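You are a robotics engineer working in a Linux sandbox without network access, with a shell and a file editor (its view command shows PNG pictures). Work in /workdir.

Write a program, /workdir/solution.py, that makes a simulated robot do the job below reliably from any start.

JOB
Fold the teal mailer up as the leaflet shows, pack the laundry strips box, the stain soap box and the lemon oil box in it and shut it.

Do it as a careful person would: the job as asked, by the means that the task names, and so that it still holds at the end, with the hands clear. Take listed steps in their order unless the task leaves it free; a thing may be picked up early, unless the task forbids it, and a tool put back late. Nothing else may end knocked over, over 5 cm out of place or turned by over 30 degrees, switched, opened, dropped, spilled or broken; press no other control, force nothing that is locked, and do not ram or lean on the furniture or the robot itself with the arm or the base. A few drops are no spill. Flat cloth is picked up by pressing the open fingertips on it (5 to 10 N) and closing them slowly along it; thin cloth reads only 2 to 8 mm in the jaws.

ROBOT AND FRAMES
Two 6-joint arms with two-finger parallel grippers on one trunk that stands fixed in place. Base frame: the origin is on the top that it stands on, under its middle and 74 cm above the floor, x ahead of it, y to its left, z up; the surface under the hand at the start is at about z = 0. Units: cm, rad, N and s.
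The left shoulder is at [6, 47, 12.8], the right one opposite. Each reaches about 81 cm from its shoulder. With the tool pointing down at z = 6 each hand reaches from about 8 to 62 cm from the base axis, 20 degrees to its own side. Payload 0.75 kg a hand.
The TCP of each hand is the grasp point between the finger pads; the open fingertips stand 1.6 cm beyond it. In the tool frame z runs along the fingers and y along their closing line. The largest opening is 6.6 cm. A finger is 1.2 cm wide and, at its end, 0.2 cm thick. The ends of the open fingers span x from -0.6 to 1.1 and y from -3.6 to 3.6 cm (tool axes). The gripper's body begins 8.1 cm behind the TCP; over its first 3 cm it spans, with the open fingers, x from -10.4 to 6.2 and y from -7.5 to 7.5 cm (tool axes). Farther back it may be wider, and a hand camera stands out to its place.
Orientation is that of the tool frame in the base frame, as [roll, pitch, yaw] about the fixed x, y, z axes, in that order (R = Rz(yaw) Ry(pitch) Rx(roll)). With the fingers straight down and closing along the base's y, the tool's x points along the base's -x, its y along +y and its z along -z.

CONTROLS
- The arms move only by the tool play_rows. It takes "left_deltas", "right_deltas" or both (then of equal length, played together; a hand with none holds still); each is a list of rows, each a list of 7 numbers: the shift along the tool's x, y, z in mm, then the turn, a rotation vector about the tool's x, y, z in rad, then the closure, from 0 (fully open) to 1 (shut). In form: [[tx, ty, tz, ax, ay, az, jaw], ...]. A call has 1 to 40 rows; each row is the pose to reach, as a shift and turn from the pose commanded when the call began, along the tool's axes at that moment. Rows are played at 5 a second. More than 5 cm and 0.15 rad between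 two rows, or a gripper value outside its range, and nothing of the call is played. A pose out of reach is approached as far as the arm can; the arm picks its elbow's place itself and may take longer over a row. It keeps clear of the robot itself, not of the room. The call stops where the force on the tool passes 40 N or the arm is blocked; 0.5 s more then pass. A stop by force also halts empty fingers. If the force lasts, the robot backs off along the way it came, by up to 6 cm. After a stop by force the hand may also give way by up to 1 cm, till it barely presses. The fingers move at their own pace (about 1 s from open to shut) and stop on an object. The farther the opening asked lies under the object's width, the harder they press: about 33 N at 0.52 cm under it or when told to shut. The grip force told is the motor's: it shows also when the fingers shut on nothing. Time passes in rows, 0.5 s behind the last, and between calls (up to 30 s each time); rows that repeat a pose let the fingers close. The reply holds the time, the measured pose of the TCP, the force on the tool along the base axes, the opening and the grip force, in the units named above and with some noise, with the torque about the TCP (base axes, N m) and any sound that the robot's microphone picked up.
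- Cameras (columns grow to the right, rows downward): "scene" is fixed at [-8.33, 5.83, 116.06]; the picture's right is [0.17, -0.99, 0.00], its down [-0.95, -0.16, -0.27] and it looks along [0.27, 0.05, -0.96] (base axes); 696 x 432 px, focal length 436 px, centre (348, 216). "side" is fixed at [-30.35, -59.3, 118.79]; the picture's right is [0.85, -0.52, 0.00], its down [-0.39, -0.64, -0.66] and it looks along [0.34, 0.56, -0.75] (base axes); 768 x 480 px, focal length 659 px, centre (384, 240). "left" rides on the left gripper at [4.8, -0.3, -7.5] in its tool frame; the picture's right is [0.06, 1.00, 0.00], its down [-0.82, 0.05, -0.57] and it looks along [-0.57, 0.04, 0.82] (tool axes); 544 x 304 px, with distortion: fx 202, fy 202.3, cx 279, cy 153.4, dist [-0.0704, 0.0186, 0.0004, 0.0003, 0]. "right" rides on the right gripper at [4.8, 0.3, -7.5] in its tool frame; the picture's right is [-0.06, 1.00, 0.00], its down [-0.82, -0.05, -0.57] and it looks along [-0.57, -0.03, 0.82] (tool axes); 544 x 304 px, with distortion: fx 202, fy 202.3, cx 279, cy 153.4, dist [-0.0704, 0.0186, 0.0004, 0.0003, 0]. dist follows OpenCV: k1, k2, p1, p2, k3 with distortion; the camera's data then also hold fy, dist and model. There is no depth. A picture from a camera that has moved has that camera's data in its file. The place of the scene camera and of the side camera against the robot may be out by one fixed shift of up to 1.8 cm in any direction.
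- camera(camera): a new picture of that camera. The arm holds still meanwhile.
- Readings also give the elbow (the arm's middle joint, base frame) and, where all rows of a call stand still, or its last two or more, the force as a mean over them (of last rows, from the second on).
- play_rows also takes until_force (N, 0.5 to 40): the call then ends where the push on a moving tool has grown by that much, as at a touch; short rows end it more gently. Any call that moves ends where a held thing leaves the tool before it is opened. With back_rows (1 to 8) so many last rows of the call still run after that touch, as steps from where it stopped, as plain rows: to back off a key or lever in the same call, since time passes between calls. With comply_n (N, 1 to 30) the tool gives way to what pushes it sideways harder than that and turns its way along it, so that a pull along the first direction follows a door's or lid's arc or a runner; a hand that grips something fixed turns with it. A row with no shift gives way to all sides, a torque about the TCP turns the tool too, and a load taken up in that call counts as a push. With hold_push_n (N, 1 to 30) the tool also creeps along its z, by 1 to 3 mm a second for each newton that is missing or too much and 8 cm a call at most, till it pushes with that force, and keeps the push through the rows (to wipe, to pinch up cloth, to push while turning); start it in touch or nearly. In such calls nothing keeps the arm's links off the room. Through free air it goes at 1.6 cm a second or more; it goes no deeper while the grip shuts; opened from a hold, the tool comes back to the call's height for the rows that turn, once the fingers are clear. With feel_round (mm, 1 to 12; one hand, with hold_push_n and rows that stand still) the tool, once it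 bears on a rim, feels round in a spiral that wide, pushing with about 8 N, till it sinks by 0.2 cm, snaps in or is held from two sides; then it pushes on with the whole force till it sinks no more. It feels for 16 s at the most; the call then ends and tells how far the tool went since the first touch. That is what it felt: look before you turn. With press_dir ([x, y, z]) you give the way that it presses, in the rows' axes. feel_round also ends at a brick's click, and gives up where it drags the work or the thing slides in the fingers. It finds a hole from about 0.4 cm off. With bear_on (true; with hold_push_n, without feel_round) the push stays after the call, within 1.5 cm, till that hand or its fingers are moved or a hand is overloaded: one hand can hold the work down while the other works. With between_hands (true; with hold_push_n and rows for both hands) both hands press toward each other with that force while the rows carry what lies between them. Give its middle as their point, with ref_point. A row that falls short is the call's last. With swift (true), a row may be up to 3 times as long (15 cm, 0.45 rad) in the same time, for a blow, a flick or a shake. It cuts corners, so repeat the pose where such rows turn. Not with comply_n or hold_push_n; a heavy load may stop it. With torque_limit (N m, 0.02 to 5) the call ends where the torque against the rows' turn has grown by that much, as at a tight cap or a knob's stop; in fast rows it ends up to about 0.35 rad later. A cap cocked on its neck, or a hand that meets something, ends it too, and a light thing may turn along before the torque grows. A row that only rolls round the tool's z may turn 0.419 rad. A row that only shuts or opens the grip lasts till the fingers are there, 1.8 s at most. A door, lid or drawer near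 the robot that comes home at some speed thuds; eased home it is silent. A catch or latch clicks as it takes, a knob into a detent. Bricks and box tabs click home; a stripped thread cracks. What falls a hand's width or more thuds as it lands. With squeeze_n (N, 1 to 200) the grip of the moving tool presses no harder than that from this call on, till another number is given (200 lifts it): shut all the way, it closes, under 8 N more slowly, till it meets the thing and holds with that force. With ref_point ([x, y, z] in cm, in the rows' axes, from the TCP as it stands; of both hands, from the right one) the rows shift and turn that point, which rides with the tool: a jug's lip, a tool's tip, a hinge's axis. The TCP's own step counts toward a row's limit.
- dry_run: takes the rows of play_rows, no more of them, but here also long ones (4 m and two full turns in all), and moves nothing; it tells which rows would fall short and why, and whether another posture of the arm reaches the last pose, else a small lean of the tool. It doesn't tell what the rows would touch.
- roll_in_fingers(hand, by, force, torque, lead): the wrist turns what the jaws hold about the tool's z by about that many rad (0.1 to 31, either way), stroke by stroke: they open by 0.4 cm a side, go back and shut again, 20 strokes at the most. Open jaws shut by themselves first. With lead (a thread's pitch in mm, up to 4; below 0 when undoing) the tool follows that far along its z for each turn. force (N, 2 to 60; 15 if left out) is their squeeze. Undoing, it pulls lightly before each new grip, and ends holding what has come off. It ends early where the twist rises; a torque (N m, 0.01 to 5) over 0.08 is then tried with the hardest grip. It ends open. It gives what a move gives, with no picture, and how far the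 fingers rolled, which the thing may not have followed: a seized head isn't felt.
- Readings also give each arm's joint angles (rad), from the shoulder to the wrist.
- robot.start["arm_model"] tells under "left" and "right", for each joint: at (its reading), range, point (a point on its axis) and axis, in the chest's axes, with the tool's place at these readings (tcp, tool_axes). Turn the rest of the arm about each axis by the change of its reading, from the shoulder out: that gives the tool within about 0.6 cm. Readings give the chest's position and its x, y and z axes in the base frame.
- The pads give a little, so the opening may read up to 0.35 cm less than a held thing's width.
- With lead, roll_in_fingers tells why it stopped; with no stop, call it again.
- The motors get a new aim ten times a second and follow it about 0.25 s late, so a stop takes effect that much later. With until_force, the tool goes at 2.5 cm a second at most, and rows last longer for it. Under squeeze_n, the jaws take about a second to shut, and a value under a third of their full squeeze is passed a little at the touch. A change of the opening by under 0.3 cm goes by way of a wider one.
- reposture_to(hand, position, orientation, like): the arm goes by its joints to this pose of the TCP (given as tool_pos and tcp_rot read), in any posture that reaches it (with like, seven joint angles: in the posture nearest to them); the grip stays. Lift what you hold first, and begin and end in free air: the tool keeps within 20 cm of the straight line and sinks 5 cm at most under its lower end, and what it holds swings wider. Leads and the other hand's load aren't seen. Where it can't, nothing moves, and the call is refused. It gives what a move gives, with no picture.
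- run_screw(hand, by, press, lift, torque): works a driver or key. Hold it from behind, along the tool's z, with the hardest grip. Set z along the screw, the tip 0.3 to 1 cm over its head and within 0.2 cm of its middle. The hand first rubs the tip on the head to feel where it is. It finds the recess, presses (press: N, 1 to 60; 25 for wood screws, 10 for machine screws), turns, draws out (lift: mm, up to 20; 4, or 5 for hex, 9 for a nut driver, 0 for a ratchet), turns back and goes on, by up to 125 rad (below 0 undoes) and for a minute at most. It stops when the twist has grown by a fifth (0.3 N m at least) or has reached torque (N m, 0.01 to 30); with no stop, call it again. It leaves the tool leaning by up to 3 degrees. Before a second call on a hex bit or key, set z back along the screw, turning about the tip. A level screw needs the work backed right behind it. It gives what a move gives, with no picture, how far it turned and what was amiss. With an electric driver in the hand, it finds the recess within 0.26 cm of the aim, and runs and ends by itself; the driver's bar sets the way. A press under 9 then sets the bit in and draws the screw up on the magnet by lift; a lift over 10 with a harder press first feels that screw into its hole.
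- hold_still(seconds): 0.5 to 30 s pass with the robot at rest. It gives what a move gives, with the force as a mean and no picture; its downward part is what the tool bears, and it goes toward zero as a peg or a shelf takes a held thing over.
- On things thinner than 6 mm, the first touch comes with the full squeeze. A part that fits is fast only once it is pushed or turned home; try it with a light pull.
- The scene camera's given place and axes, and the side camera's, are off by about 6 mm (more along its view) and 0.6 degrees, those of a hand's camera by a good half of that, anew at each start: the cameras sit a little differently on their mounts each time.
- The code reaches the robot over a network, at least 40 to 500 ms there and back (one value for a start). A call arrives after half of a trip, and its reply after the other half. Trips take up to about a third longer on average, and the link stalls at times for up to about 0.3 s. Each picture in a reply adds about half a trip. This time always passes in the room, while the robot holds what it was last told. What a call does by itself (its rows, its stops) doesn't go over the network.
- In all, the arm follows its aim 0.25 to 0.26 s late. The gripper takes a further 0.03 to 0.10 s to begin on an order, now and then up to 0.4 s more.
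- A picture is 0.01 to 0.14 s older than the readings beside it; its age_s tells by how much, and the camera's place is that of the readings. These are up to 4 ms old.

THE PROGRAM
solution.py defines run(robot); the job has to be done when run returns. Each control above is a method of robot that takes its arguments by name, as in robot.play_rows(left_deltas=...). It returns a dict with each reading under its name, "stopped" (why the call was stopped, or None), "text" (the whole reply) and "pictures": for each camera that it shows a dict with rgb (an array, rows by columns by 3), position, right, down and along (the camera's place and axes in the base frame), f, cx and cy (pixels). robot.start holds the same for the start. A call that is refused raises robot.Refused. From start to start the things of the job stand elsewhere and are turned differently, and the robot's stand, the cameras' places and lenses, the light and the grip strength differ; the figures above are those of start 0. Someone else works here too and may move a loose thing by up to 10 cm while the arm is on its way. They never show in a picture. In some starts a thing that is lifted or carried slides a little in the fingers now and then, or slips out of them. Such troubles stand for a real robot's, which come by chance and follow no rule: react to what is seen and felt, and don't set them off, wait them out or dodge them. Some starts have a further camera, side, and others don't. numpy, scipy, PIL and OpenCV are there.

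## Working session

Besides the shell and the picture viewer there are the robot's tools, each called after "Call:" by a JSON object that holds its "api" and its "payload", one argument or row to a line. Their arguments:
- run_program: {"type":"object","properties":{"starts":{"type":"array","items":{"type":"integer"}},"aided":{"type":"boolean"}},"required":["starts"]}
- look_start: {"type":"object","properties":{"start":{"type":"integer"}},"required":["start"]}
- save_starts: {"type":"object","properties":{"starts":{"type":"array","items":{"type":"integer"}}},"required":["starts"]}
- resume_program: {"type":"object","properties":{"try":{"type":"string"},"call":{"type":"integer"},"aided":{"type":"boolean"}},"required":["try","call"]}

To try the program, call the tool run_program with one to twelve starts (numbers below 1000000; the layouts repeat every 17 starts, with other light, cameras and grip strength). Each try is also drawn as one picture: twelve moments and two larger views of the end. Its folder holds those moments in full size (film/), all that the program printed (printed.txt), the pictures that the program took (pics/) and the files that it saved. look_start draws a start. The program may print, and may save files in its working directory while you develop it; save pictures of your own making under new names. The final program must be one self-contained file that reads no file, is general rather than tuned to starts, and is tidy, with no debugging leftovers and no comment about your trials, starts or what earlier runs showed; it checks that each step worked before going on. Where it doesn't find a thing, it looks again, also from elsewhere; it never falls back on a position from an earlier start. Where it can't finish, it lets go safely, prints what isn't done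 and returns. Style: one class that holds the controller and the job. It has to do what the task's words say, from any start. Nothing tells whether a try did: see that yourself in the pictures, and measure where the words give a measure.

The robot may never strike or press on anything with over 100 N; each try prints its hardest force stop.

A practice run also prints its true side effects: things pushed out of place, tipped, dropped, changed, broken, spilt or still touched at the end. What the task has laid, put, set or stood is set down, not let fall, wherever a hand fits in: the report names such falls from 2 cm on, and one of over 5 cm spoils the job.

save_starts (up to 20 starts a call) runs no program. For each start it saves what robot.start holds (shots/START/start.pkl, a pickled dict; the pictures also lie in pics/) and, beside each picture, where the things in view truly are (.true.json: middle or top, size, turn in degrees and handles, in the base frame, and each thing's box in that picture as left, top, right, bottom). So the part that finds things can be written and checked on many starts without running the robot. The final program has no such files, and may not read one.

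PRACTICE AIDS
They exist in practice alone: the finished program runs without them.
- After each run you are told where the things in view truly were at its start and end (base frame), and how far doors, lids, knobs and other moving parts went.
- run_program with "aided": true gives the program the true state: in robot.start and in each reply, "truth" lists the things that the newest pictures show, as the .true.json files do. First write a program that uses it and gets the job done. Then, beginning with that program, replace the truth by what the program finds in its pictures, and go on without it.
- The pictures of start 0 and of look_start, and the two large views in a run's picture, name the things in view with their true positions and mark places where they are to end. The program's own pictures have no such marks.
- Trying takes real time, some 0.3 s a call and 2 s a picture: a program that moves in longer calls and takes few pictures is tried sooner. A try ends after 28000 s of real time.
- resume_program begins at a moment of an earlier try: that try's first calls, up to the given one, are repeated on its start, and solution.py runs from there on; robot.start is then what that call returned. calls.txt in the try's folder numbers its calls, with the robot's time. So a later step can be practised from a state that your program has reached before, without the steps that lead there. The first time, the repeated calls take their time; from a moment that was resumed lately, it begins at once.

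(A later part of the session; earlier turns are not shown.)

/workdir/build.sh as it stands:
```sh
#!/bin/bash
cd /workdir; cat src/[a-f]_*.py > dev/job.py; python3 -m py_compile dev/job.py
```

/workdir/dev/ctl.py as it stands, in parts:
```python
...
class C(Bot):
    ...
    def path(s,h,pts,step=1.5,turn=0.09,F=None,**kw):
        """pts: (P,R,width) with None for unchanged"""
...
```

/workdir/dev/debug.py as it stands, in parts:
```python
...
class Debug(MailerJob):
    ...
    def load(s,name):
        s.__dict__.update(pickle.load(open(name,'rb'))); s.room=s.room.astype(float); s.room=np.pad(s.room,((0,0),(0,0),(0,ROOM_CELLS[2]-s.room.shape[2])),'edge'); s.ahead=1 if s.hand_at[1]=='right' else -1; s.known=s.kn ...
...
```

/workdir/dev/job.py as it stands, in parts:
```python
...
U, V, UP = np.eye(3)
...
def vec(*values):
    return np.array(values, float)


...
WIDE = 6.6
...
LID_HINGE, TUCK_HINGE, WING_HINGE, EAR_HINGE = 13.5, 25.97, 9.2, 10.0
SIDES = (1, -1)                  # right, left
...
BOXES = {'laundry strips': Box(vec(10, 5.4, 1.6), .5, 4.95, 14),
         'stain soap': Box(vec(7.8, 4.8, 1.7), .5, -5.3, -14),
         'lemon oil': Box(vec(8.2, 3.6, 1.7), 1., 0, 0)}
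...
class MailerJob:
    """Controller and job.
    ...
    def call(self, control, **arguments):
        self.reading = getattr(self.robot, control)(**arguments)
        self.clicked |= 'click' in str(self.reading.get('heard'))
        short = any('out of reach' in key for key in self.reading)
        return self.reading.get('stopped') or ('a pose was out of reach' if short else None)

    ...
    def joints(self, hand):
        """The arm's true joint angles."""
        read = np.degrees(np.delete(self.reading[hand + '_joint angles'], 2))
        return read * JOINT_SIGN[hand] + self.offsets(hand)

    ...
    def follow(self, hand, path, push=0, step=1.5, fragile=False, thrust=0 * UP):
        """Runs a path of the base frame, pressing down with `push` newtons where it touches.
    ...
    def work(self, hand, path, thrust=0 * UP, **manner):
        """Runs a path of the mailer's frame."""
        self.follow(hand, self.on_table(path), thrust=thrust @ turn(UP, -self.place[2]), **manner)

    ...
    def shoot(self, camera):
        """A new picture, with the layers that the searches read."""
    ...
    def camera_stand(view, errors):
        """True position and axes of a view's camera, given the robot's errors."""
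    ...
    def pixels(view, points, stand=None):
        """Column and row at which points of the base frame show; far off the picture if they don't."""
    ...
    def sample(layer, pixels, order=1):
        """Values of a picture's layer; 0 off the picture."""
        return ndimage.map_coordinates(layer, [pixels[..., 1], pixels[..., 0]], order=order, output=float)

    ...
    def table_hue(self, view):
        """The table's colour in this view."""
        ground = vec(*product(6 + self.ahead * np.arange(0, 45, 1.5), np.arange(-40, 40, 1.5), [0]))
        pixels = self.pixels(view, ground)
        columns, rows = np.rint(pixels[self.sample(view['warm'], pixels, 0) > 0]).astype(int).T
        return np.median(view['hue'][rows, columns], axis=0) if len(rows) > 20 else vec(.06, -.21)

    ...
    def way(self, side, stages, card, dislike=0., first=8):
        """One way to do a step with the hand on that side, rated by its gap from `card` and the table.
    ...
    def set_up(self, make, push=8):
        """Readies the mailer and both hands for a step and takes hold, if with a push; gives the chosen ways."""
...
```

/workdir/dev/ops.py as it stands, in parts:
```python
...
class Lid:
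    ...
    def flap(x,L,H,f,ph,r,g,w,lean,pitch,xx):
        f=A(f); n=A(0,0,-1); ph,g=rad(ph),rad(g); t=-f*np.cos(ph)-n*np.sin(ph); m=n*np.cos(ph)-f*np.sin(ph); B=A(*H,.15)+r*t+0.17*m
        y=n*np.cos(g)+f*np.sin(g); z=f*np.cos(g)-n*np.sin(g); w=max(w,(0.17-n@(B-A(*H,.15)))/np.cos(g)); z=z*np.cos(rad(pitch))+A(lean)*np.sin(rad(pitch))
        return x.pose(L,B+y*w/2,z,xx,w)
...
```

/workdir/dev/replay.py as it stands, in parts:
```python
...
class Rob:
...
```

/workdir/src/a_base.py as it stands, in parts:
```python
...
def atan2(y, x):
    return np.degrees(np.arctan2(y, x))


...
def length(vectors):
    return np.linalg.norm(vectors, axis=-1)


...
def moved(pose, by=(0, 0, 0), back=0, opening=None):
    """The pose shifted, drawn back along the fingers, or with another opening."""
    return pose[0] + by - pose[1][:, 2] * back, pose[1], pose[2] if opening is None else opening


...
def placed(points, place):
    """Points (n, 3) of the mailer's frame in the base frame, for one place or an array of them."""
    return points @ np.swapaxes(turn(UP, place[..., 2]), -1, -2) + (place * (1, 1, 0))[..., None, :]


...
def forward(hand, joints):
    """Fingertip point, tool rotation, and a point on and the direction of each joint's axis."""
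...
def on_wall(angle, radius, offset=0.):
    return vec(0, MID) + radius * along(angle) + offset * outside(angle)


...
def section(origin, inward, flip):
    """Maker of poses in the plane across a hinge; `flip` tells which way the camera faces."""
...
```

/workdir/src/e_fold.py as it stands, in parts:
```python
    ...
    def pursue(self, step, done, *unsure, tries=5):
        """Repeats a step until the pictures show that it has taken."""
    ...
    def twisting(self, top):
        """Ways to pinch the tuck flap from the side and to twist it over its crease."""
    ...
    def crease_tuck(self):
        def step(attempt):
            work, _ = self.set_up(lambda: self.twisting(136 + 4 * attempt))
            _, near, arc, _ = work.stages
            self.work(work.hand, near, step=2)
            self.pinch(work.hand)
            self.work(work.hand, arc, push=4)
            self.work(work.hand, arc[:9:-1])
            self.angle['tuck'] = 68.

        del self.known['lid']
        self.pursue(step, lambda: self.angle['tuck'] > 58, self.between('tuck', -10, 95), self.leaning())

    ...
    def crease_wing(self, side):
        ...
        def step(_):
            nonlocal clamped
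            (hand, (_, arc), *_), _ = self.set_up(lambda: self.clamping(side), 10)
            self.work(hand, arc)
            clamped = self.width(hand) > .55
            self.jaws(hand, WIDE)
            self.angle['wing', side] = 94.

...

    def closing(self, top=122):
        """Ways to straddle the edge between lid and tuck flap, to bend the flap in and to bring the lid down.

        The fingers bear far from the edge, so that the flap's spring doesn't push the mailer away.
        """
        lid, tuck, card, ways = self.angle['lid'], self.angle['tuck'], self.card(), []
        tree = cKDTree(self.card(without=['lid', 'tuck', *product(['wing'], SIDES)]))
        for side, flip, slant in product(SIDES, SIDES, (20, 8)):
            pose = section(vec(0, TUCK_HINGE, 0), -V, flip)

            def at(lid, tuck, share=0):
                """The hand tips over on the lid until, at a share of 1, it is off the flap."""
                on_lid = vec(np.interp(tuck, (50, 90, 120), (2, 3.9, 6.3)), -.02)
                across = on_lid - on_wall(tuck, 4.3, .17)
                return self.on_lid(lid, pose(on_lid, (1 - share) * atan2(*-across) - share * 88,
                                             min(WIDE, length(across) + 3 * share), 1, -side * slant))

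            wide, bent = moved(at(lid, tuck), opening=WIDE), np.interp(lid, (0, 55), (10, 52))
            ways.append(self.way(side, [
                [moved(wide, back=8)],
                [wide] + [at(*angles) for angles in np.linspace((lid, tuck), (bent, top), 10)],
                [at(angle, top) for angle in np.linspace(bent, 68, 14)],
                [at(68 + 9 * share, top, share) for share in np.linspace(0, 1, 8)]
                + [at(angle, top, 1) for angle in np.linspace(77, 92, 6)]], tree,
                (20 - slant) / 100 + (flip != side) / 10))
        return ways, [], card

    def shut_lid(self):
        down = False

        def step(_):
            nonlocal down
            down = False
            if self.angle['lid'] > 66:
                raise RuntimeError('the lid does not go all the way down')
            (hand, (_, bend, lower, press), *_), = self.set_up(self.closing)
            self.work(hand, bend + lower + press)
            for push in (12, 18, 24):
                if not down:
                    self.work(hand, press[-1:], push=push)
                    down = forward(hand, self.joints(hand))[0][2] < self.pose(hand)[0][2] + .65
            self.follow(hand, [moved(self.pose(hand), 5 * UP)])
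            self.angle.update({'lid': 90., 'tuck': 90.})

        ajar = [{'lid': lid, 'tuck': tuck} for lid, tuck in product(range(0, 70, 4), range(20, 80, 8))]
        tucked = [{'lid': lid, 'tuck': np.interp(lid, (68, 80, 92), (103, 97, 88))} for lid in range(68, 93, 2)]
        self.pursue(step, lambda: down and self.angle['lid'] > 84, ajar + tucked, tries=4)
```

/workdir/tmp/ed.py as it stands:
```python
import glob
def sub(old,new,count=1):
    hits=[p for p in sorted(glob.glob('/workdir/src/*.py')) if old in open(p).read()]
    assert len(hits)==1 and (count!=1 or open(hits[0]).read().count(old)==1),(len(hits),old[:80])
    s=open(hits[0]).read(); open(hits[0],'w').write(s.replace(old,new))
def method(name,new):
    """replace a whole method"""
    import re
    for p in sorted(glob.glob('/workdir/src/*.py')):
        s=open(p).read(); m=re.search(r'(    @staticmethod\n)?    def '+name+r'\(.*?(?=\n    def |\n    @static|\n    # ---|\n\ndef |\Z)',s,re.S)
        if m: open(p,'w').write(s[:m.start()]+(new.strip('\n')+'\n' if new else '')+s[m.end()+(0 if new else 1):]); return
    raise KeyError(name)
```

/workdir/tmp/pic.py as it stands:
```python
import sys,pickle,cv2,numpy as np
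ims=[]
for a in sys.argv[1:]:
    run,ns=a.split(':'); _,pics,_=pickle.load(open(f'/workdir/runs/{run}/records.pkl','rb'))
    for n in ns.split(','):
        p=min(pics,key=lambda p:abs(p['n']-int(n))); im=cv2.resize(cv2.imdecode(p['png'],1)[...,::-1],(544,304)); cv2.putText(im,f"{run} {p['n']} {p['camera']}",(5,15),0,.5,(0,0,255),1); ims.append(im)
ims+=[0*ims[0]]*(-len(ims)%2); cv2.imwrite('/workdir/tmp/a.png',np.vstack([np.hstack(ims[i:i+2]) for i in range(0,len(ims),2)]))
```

```bash
cd /workdir/tmp; cat > p.py <<'EOF'
from ed import *
sub('''            self.work(hand, arc)
            clamped =''','''            self.work(hand, arc[:-4])
            self.work(hand, arc[-4:] + arc[-1:] * 3)
            clamped =''')
sub("self.twisting(136 + 4 * attempt)","self.twisting(130 + 5 * attempt)")
sub("self.angle['tuck'] = 68.","self.angle['tuck'] = 65.")
sub("self.angle['tuck'] > 58,","self.angle['tuck'] > 55,")
method('closing','''
    def closing(self, top=122):
        """Ways to straddle the edge between lid and tuck flap, to bend the flap in and to bring the lid down.

        The fingers bear far from the edge, so that the flap's spring doesn't push the mailer away.
        A lid whose flap is behind the front wall already is only pressed down.
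        """
        lid, tuck, card, ways = self.angle['lid'], self.angle['tuck'], self.card(), []
        tree = cKDTree(self.card(without=['lid', 'tuck', *product(['wing'], SIDES)]))
        for side, flip, slant in product(SIDES, SIDES, (20, 8)):
            pose = section(vec(0, TUCK_HINGE, 0), -V, flip)

            def at(lid, tuck, share=0):
                """The hand tips over on the lid until, at a share of 1, it is off the flap."""
                on_lid = vec(np.interp(tuck, (50, 90, 120), (2, 3.9, 6.3)), -.02)
                across = on_lid - on_wall(tuck, 4.3, .17)
                return self.on_lid(lid, pose(on_lid, (1 - share) * atan2(*-across) - share * 88,
                                             min(WIDE, length(across) + 3 * share), 1, -side * slant),
                                   np.interp(lid, (70, 88), (0, 1)))

            wide, bent = moved(at(lid, tuck), opening=WIDE), np.interp(lid, (0, 55), (10, 52))
            if lid < 61:
                lower = ([wide] + [at(*angles) for angles in np.linspace((lid, tuck), (bent, top), 10)]
                         + [at(angle, top) for angle in np.linspace(bent, 68, 14)]
                         + [at(68 + 9 * share, top, share) for share in np.linspace(0, 1, 8)])
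            else:
                lower = [at(angle, top, 1) for angle in np.linspace(min(lid - 8, 70), 77, 5)]
            stages = [[moved(lower[0], back=8)], lower + [at(angle, top, 1) for angle in np.linspace(77, 92, 6)]]
            ways.append(self.way(side, stages, tree, (20 - slant) / 100 + (flip != side) / 10))
        return ways, [], card
''')
method('shut_lid','''
    def shut_lid(self):
        """The lid is drawn forward, where the flap grips the front wall best, and held while its crease sets."""
        down = False

        def step(attempt):
            nonlocal down
            down = False
            (hand, (_, lower), *_), = self.set_up(self.closing)
            self.work(hand, lower)
            for push in (14, 20, 26):
                if not down:
                    self.work(hand, [lower[-1], moved(lower[-1], -.4 * V)], push=push, step=.2)
                    down = forward(hand, self.joints(hand))[0][2] < self.pose(hand)[0][2] + .85
            self.call('hold_still', seconds=min(8 + 8 * attempt, 30))
            self.follow(hand, [moved(self.pose(hand), 2 * UP)], step=.3)
            self.angle.update({'back': 91., 'lid': 90., 'tuck': 90.})

        ajar = [{'lid': lid, 'tuck': tuck} for lid, tuck in product(range(0, 62, 4), range(20, 80, 8))]
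        tucked = [{'lid': lid, 'tuck': np.interp(lid, (68, 80, 92), (103, 97, 88))} for lid in range(62, 93, 2)]
        self.pursue(step, lambda: down and self.angle['lid'] > 84, ajar + tucked)
''')
EOF
python p.py; cd ..; ./build.sh; cat tmp/bl.txt
cat > tmp/b2.py <<'EOF'
import sys; sys.path.insert(0,'/workdir/dev')
from replay import *
S=pickle.load(open('/workdir/tmp/boxset.pkl','rb'))
r=Rob(); r.start=pickle.load(open('/workdir/shots/0/start.pkl','rb')); b=Debug(r,'/dev/null')
def get(s):
    b.errors=s['errors']; b.ahead=s['ahead']; b.robot.camera=lambda camera: dict(pictures={camera:s['pic']})
    v=MailerJob.shoot(b,s['camera']); v['read']=s['read']; v['stand']=b.camera_stand(v,b.errors); return v
if __name__=='__main__':
  for s in S:
    v=get(s); size=BOXES[s['name']].size; x,y,yaw,top=s['est']; g=vec(*product(np.linspace(-1,1,21),np.linspace(-1,1,21),[0]))
    hue=v['hue']-b.table_hue(v); o=[]
    for pts in (g*(size/2-.4), (g*(size/2+.7))[abs(g).max(1)==1]):
        px=b.pixels(v,placed(pts,vec(x,y,yaw))+top*UP); ok=(px>0).all(1)&(px<(543,303)).all(1)
        a=np.array([b.sample(l,px[ok]) for l in (hue[...,0],hue[...,1],v['light'])]); o.append(' '.join('%.2f/%.2f/%.2f'%tuple(np.percentile(k,(15,50,85))) for k in a))
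    print(s['run'][9:],s['n'],s['name'][:5],'%.2f'%s['score'],' | '.join(o))
EOF
python tmp/b2.py > tmp/b2.txt 2>&1; sort -k3,3 -s tmp/b2.txt | grep -v lemon
```

```text
73
18 550 laund 0.84 -0.49/-0.35/-0.11 0.18/0.41/0.48 0.35/0.55/0.75 | -0.14/-0.11/-0.10 0.17/0.20/0.21 0.16/0.22/0.32
18 552 laund 0.85 -0.48/-0.35/-0.07 0.14/0.41/0.48 0.29/0.42/0.69 | -0.12/-0.10/-0.08 0.13/0.19/0.20 0.14/0.29/0.36
18 561 laund 0.66 -0.77/-0.35/-0.12 0.16/0.36/0.48 0.21/0.28/0.55 | -0.88/-0.66/-0.01 0.03/0.12/0.18 0.15/0.36/1.16
18 569 laund 0.80 -0.86/-0.40/-0.16 0.16/0.38/0.48 0.17/0.31/0.51 | -0.90/-0.79/-0.71 0.02/0.12/0.17 0.08/0.17/0.28
21 637 laund 0.92 -0.51/-0.44/-0.14 0.21/0.46/0.50 0.39/0.56/0.83 | -0.13/-0.11/-0.10 0.19/0.20/0.21 0.24/0.32/0.38
21 639 laund 0.89 -0.52/-0.43/-0.15 0.20/0.44/0.49 0.31/0.44/0.65 | -0.13/-0.11/-0.10 0.16/0.18/0.20 0.18/0.32/0.39
21 665 laund 0.92 -0.50/-0.42/-0.13 0.20/0.44/0.49 0.44/0.61/0.92 | -0.12/-0.11/-0.10 0.17/0.19/0.20 0.26/0.33/0.39
21 667 laund 0.77 -0.50/-0.40/-0.14 0.20/0.42/0.47 0.34/0.53/0.80 | -0.12/-0.10/-0.02 0.06/0.16/0.18 0.24/0.35/0.74
21 675 laund 0.64 -0.61/-0.35/-0.10 0.16/0.33/0.47 0.19/0.29/0.85 | -0.79/-0.01/-0.00 0.01/0.04/0.18 0.14/0.83/1.03
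21 683 laund 0.78 -0.70/-0.43/-0.21 0.14/0.38/0.47 0.17/0.27/0.44 | -0.87/-0.79/-0.69 -0.00/0.13/0.16 0.07/0.23/0.52
28 495 laund 0.93 -0.51/-0.45/-0.16 0.24/0.49/0.52 0.66/0.72/1.10 | -0.12/-0.10/-0.09 0.20/0.21/0.22 0.34/0.42/0.47
28 497 laund 0.95 -0.57/-0.46/-0.13 0.21/0.50/0.53 0.44/0.76/0.95 | -0.11/-0.10/0.00 0.02/0.20/0.23 0.41/0.53/1.01
28 505 laund 0.62 -0.67/-0.34/-0.09 0.18/0.34/0.47 0.19/0.28/1.18 | -0.81/-0.12/-0.01 -0.01/0.11/0.19 0.17/0.44/0.86
28 513 laund 0.83 -0.74/-0.44/-0.15 0.20/0.41/0.49 0.16/0.32/0.64 | -0.88/-0.80/-0.70 -0.01/0.11/0.17 0.06/0.16/0.40
30 495 laund 0.38 -0.69/-0.56/-0.31 0.33/0.55/0.60 0.54/0.92/1.30 | -0.31/-0.28/-0.27 0.30/0.31/0.33 0.29/0.54/0.60
30 507 laund 0.36 -0.71/-0.51/-0.28 0.32/0.51/0.61 0.46/0.78/1.08 | -0.54/-0.28/-0.16 0.14/0.31/0.53 0.44/0.53/1.35
30 520 laund 0.35 -0.67/-0.49/-0.29 0.32/0.50/0.60 0.55/0.96/1.36 | -0.56/-0.28/-0.16 0.15/0.32/0.54 0.46/0.63/1.58
30 533 laund 0.35 -0.71/-0.57/-0.31 0.33/0.55/0.61 0.55/0.96/1.38 | -0.33/-0.29/-0.27 0.30/0.32/0.33 0.28/0.55/0.62
30 545 laund 0.36 -0.72/-0.52/-0.28 0.32/0.51/0.61 0.47/0.78/1.08 | -0.56/-0.27/-0.16 0.15/0.32/0.53 0.45/0.53/1.37
30 558 laund 0.35 -0.67/-0.50/-0.29 0.32/0.51/0.60 0.51/0.90/1.27 | -0.55/-0.28/-0.16 0.15/0.32/0.52 0.41/0.59/1.48
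30 571 laund 0.35 -0.66/-0.49/-0.28 0.32/0.51/0.60 0.52/0.90/1.26 | -0.55/-0.28/-0.16 0.15/0.31/0.53 0.42/0.59/1.50
32 476 laund 0.85 -0.50/-0.34/-0.13 0.21/0.42/0.49 0.34/0.59/0.88 | -0.12/-0.10/-0.09 0.18/0.19/0.21 0.21/0.35/0.39
32 478 laund 0.82 -0.56/-0.43/-0.13 0.20/0.46/0.51 0.27/0.44/0.74 | -0.12/-0.06/-0.02 0.09/0.12/0.21 0.22/0.38/0.66
32 486 laund 0.61 -0.63/-0.35/-0.07 0.17/0.34/0.45 0.20/0.29/0.98 | -0.78/-0.12/-0.00 -0.02/0.09/0.18 0.17/0.61/1.03
32 494 laund 0.87 -0.65/-0.43/-0.20 0.16/0.41/0.49 0.18/0.32/0.49 | -0.88/-0.79/-0.72 -0.03/0.16/0.17 0.07/0.25/0.47
33 487 laund 0.89 -0.53/-0.46/-0.14 0.23/0.50/0.52 0.51/0.58/0.90 | -0.12/-0.11/-0.11 0.20/0.21/0.23 0.27/0.33/0.37
33 489 laund 0.95 -0.55/-0.47/-0.15 0.21/0.49/0.52 0.34/0.51/0.63 | -0.12/-0.10/-0.05 0.10/0.21/0.22 0.28/0.36/0.41
33 497 laund 0.64 -0.57/-0.34/-0.08 0.15/0.36/0.46 0.21/0.35/1.00 | -0.80/-0.36/-0.00 0.00/0.12/0.19 0.20/0.50/1.06
33 505 laund 0.84 -0.61/-0.41/-0.17 0.16/0.42/0.49 0.20/0.38/0.51 | -0.90/-0.81/-0.73 -0.02/0.16/0.18 0.10/0.20/0.48
18 579 stain 0.92 -0.16/-0.08/-0.06 0.04/0.07/0.09 0.87/1.05/1.38 | -0.12/-0.11/-0.09 0.15/0.19/0.20 0.18/0.32/0.37
18 581 stain 0.48 -0.12/-0.06/-0.05 -0.00/0.01/0.10 0.75/0.87/1.47 | -0.10/-0.08/-0.07 0.10/0.14/0.16 0.17/0.22/0.38
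18 593 stain 0.91 -0.16/-0.07/-0.06 0.04/0.07/0.09 0.91/1.14/1.41 | -0.11/-0.10/-0.09 0.15/0.18/0.19 0.19/0.33/0.38
18 595 stain 0.41 -0.12/-0.05/-0.04 -0.00/0.01/0.09 0.73/0.85/1.43 | -0.10/-0.08/-0.06 0.12/0.14/0.16 0.17/0.22/0.38
18 607 stain 0.90 -0.15/-0.07/-0.06 0.04/0.07/0.09 0.90/1.12/1.40 | -0.12/-0.10/-0.09 0.15/0.18/0.19 0.19/0.33/0.38
18 609 stain 0.61 -0.14/-0.07/-0.06 0.00/0.02/0.10 0.73/0.86/1.46 | -0.11/-0.10/-0.08 0.12/0.14/0.16 0.18/0.22/0.38
18 619 stain 0.14 -0.35/-0.14/-0.11 -0.01/0.02/0.23 0.41/0.55/0.69 | -0.95/-0.70/-0.13 0.03/0.08/0.17 0.15/0.31/0.44
18 627 stain 0.46 -0.18/-0.11/-0.07 0.01/0.03/0.06 0.51/0.73/0.97 | -0.93/-0.85/-0.70 0.05/0.11/0.17 0.15/0.21/0.35
21 713 stain 0.88 -0.22/-0.07/-0.06 0.02/0.06/0.07 0.95/1.16/1.33 | -0.12/-0.11/-0.09 0.15/0.18/0.19 0.21/0.27/0.38
21 715 stain 0.74 -0.21/-0.08/-0.07 0.00/0.03/0.06 0.80/1.00/1.21 | -0.13/-0.11/-0.10 0.14/0.16/0.18 0.18/0.25/0.36
21 723 stain 0.20 -0.26/-0.16/-0.08 0.01/0.03/0.12 0.40/0.56/1.12 | -0.87/-0.22/-0.00 0.04/0.10/0.14 0.20/0.40/1.10
21 731 stain 0.75 -0.22/-0.09/-0.07 0.03/0.07/0.08 0.68/1.19/1.36 | -1.06/-0.80/-0.72 0.09/0.16/0.18 0.18/0.20/0.51
28 524 stain 0.94 -0.22/-0.08/-0.07 0.05/0.10/0.13 0.93/1.39/1.46 | -0.12/-0.10/-0.09 0.19/0.20/0.21 0.28/0.37/0.39
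28 526 stain 0.92 -0.21/-0.08/-0.07 0.02/0.07/0.12 0.79/1.02/1.61 | -0.12/-0.11/-0.09 0.20/0.21/0.22 0.36/0.41/0.44
28 534 stain 0.21 -0.23/-0.15/-0.08 -0.00/0.02/0.16 0.42/0.52/1.43 | -0.97/-0.14/-0.00 -0.03/0.07/0.18 0.17/0.36/0.91
28 542 stain 0.81 -0.22/-0.08/-0.07 0.03/0.07/0.07 0.84/1.08/1.19 | -0.91/-0.86/-0.69 0.03/0.15/0.18 0.12/0.22/0.36
32 505 stain 0.96 -0.21/-0.08/-0.06 0.03/0.06/0.10 0.88/1.05/1.44 | -0.12/-0.11/-0.10 0.18/0.20/0.21 0.24/0.36/0.40
32 507 stain 0.79 -0.24/-0.09/-0.07 0.00/0.04/0.07 0.66/0.83/1.21 | -0.12/-0.11/-0.10 0.18/0.19/0.20 0.23/0.37/0.40
32 515 stain 0.13 -0.33/-0.16/-0.14 -0.02/0.03/0.04 0.37/0.50/0.66 | -0.79/-0.18/-0.01 0.02/0.07/0.13 0.18/0.45/1.07
32 523 stain 0.58 -0.26/-0.13/-0.07 0.03/0.05/0.07 0.43/0.96/1.19 | -0.96/-0.88/-0.68 0.04/0.08/0.16 0.09/0.16/0.27
33 516 stain 0.94 -0.19/-0.07/-0.07 0.06/0.09/0.10 1.00/1.27/1.45 | -0.12/-0.11/-0.10 0.17/0.21/0.23 0.20/0.33/0.36
33 518 stain 0.95 -0.23/-0.08/-0.07 0.03/0.06/0.10 0.84/0.99/1.55 | -0.12/-0.11/-0.10 0.19/0.22/0.23 0.21/0.35/0.39
33 526 stain 0.23 -0.52/-0.18/-0.12 0.03/0.05/0.37 0.28/0.57/0.77 | -1.02/-0.76/-0.16 0.05/0.13/0.25 0.17/0.29/0.49
33 534 stain 0.65 -0.22/-0.11/-0.07 0.03/0.07/0.09 0.47/1.00/1.18 | -0.97/-0.86/-0.75 0.05/0.11/0.18 0.08/0.16/0.32
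```

```bash
cd /workdir; cat > tmp/wb.py <<'EOF'
import sys,glob,os; sys.path.insert(0,'/workdir/dev')
from job import *
def mode(rgb):
    r,g,b=cv2.split(cv2.blur(rgb.astype(np.float32),(3,3))[::3,::3]); hue=np.log(np.dstack([r+4,b+4])/(g[...,None]+4))
    ok=(g>60)&(r<250)&(hue[...,0]-hue[...,1]>.02)&(abs(hue-(.06,-.22)).max(-1)<.35); h=hue[ok]
    if len(h)<50: return vec(np.nan,np.nan,0,0)
    H,xe,ye=np.histogram2d(*h.T,bins=50,range=((-.4,.6),(-.7,.3))); H=ndimage.gaussian_filter(H,1); i,j=np.unravel_index(H.argmax(),H.shape); c=vec(xe[i]+.01,ye[j]+.01)
    m=length(h-c)<.04; return np.r_[np.median(h[m],axis=0),np.median(g[ok][m]),m.sum()/g.size]
seen=set()
for d in sorted(glob.glob('runs/0[5-8]*_start*'))[::-1]:
    n=int(d.split('start')[-1])
    if n in seen or len(glob.glob(d+'/pics/*_left.png'))<6: continue
    seen.add(n); o=[]
    for c in('scene','left','right'):
        fs=sorted(glob.glob(d+f'/pics/*_{c}.png')); fs=fs[::max(1,len(fs)//6)]; M=np.array([mode(cv2.imread(f)[...,::-1]) for f in fs])
        o.append('%5.2f %5.2f (%.2f %.2f) g%3.0f'%(*np.nanmedian(M[:,:2],0),*np.nanstd(M[:,:2],0),np.median(M[:,2])))
    print('%2d'%n,' | '.join(o))
EOF
python tmp/wb.py | sort -n; python tmp/pic.py 083_start30:495,507
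```

```text
 1  0.03 -0.13 (0.00 0.00) g153 | -0.02 -0.07 (0.04 0.06) g168 |  0.07 -0.17 (0.03 0.03) g155
 2  0.05 -0.19 (0.00 0.00) g135 |  0.05 -0.23 (0.00 0.02) g128 |  0.02 -0.21 (0.00 0.01) g141
 3  0.08 -0.24 (0.04 0.06) g164 |  0.07 -0.22 (0.04 0.07) g137 |  0.06 -0.22 (0.03 0.05) g139
 4 -0.01 -0.15 (0.00 0.00) g145 |  0.07 -0.20 (0.00 0.01) g144 |  0.04 -0.21 (0.00 0.02) g150
 5  0.09 -0.24 (0.04 0.05) g128 | -0.01 -0.19 (0.00 0.01) g139 |  0.00 -0.17 (0.00 0.01) g132
 6  0.07 -0.24 (0.00 0.00) g148 |  0.08 -0.26 (0.04 0.06) g139 |  0.12 -0.25 (0.03 0.03) g171
 7  0.05 -0.19 (0.02 0.02) g152 |  0.02 -0.15 (0.00 0.01) g162 |  0.04 -0.17 (0.00 0.01) g162
 8 -0.02 -0.09 (0.00 0.00) g172 |  0.09 -0.25 (0.00 0.00) g127 |  0.10 -0.26 (0.05 0.07) g135
 9 -0.02 -0.14 (0.00 0.00) g174 |  0.03 -0.17 (0.02 0.02) g169 |  0.03 -0.18 (0.02 0.02) g166
10 -0.03 -0.13 (0.00 0.00) g158 |  0.03 -0.18 (0.00 0.01) g152 |  0.03 -0.15 (0.05 0.07) g151
11 -0.01 -0.17 (0.00 0.00) g143 |  0.07 -0.24 (0.04 0.06) g155 |  0.08 -0.25 (0.00 0.01) g118
12  0.02 -0.14 (0.00 0.00) g145 |  0.06 -0.17 (0.00 0.01) g146 |  0.06 -0.18 (0.00 0.01) g138
13 -0.06 -0.11 (0.00 0.00) g153 |  0.02 -0.17 (0.00 0.01) g157 |  0.05 -0.19 (0.00 0.01) g151
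14  0.04 -0.19 (0.00 0.00) g123 |  0.02 -0.19 (0.00 0.01) g134 | -0.01 -0.17 (0.00 0.01) g136
16 -0.02 -0.14 (0.02 0.03) g194 |  0.02 -0.17 (0.00 0.01) g133 |  0.00 -0.17 (0.00 0.02) g148
18  0.01 -0.15 (0.00 0.00) g173 |  0.08 -0.19 (0.04 0.05) g169 |  0.07 -0.21 (0.02 0.02) g168
19 -0.03 -0.10 (0.00 0.00) g145 |  0.03 -0.15 (0.00 0.01) g147 |  0.02 -0.15 (0.00 0.00) g142
21  0.01 -0.14 (0.00 0.00) g173 |  0.04 -0.16 (0.00 0.01) g145 |  0.02 -0.19 (0.00 0.01) g157
23 -0.05 -0.15 (0.04 0.03) g136 |  0.07 -0.22 (0.03 0.05) g144 |  0.06 -0.22 (0.00 0.02) g127
25  0.09 -0.24 (0.00 0.00) g111 |  0.09 -0.22 (0.03 0.06) g123 |  0.08 -0.25 (0.04 0.07) g144
26 -0.03 -0.13 (0.00 0.00) g170 |  0.03 -0.17 (0.02 0.02) g139 |  0.03 -0.18 (0.02 0.02) g151
27  0.04 -0.19 (0.00 0.00) g128 |  0.03 -0.20 (0.00 0.02) g161 |  0.06 -0.22 (0.00 0.01) g149
28  0.03 -0.25 (0.00 0.00) g170 |  0.03 -0.19 (0.05 0.09) g160 |  0.05 -0.22 (0.00 0.00) g150
29 -0.01 -0.17 (0.00 0.00) g180 |  0.06 -0.23 (0.00 0.02) g146 |  0.06 -0.21 (0.03 0.05) g167
30 -0.03 -0.12 (0.00 0.00) g159 |  0.07 -0.19 (0.00 0.02) g151 | -0.09 -0.13 (0.00 0.01) g102
32  0.07 -0.19 (0.02 0.02) g157 |  0.04 -0.20 (0.00 0.01) g160 |  0.04 -0.20 (0.00 0.01) g156
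33  0.01 -0.18 (0.00 0.00) g166 |  0.03 -0.21 (0.00 0.00) g130 |  0.03 -0.21 (0.00 0.02) g151
```

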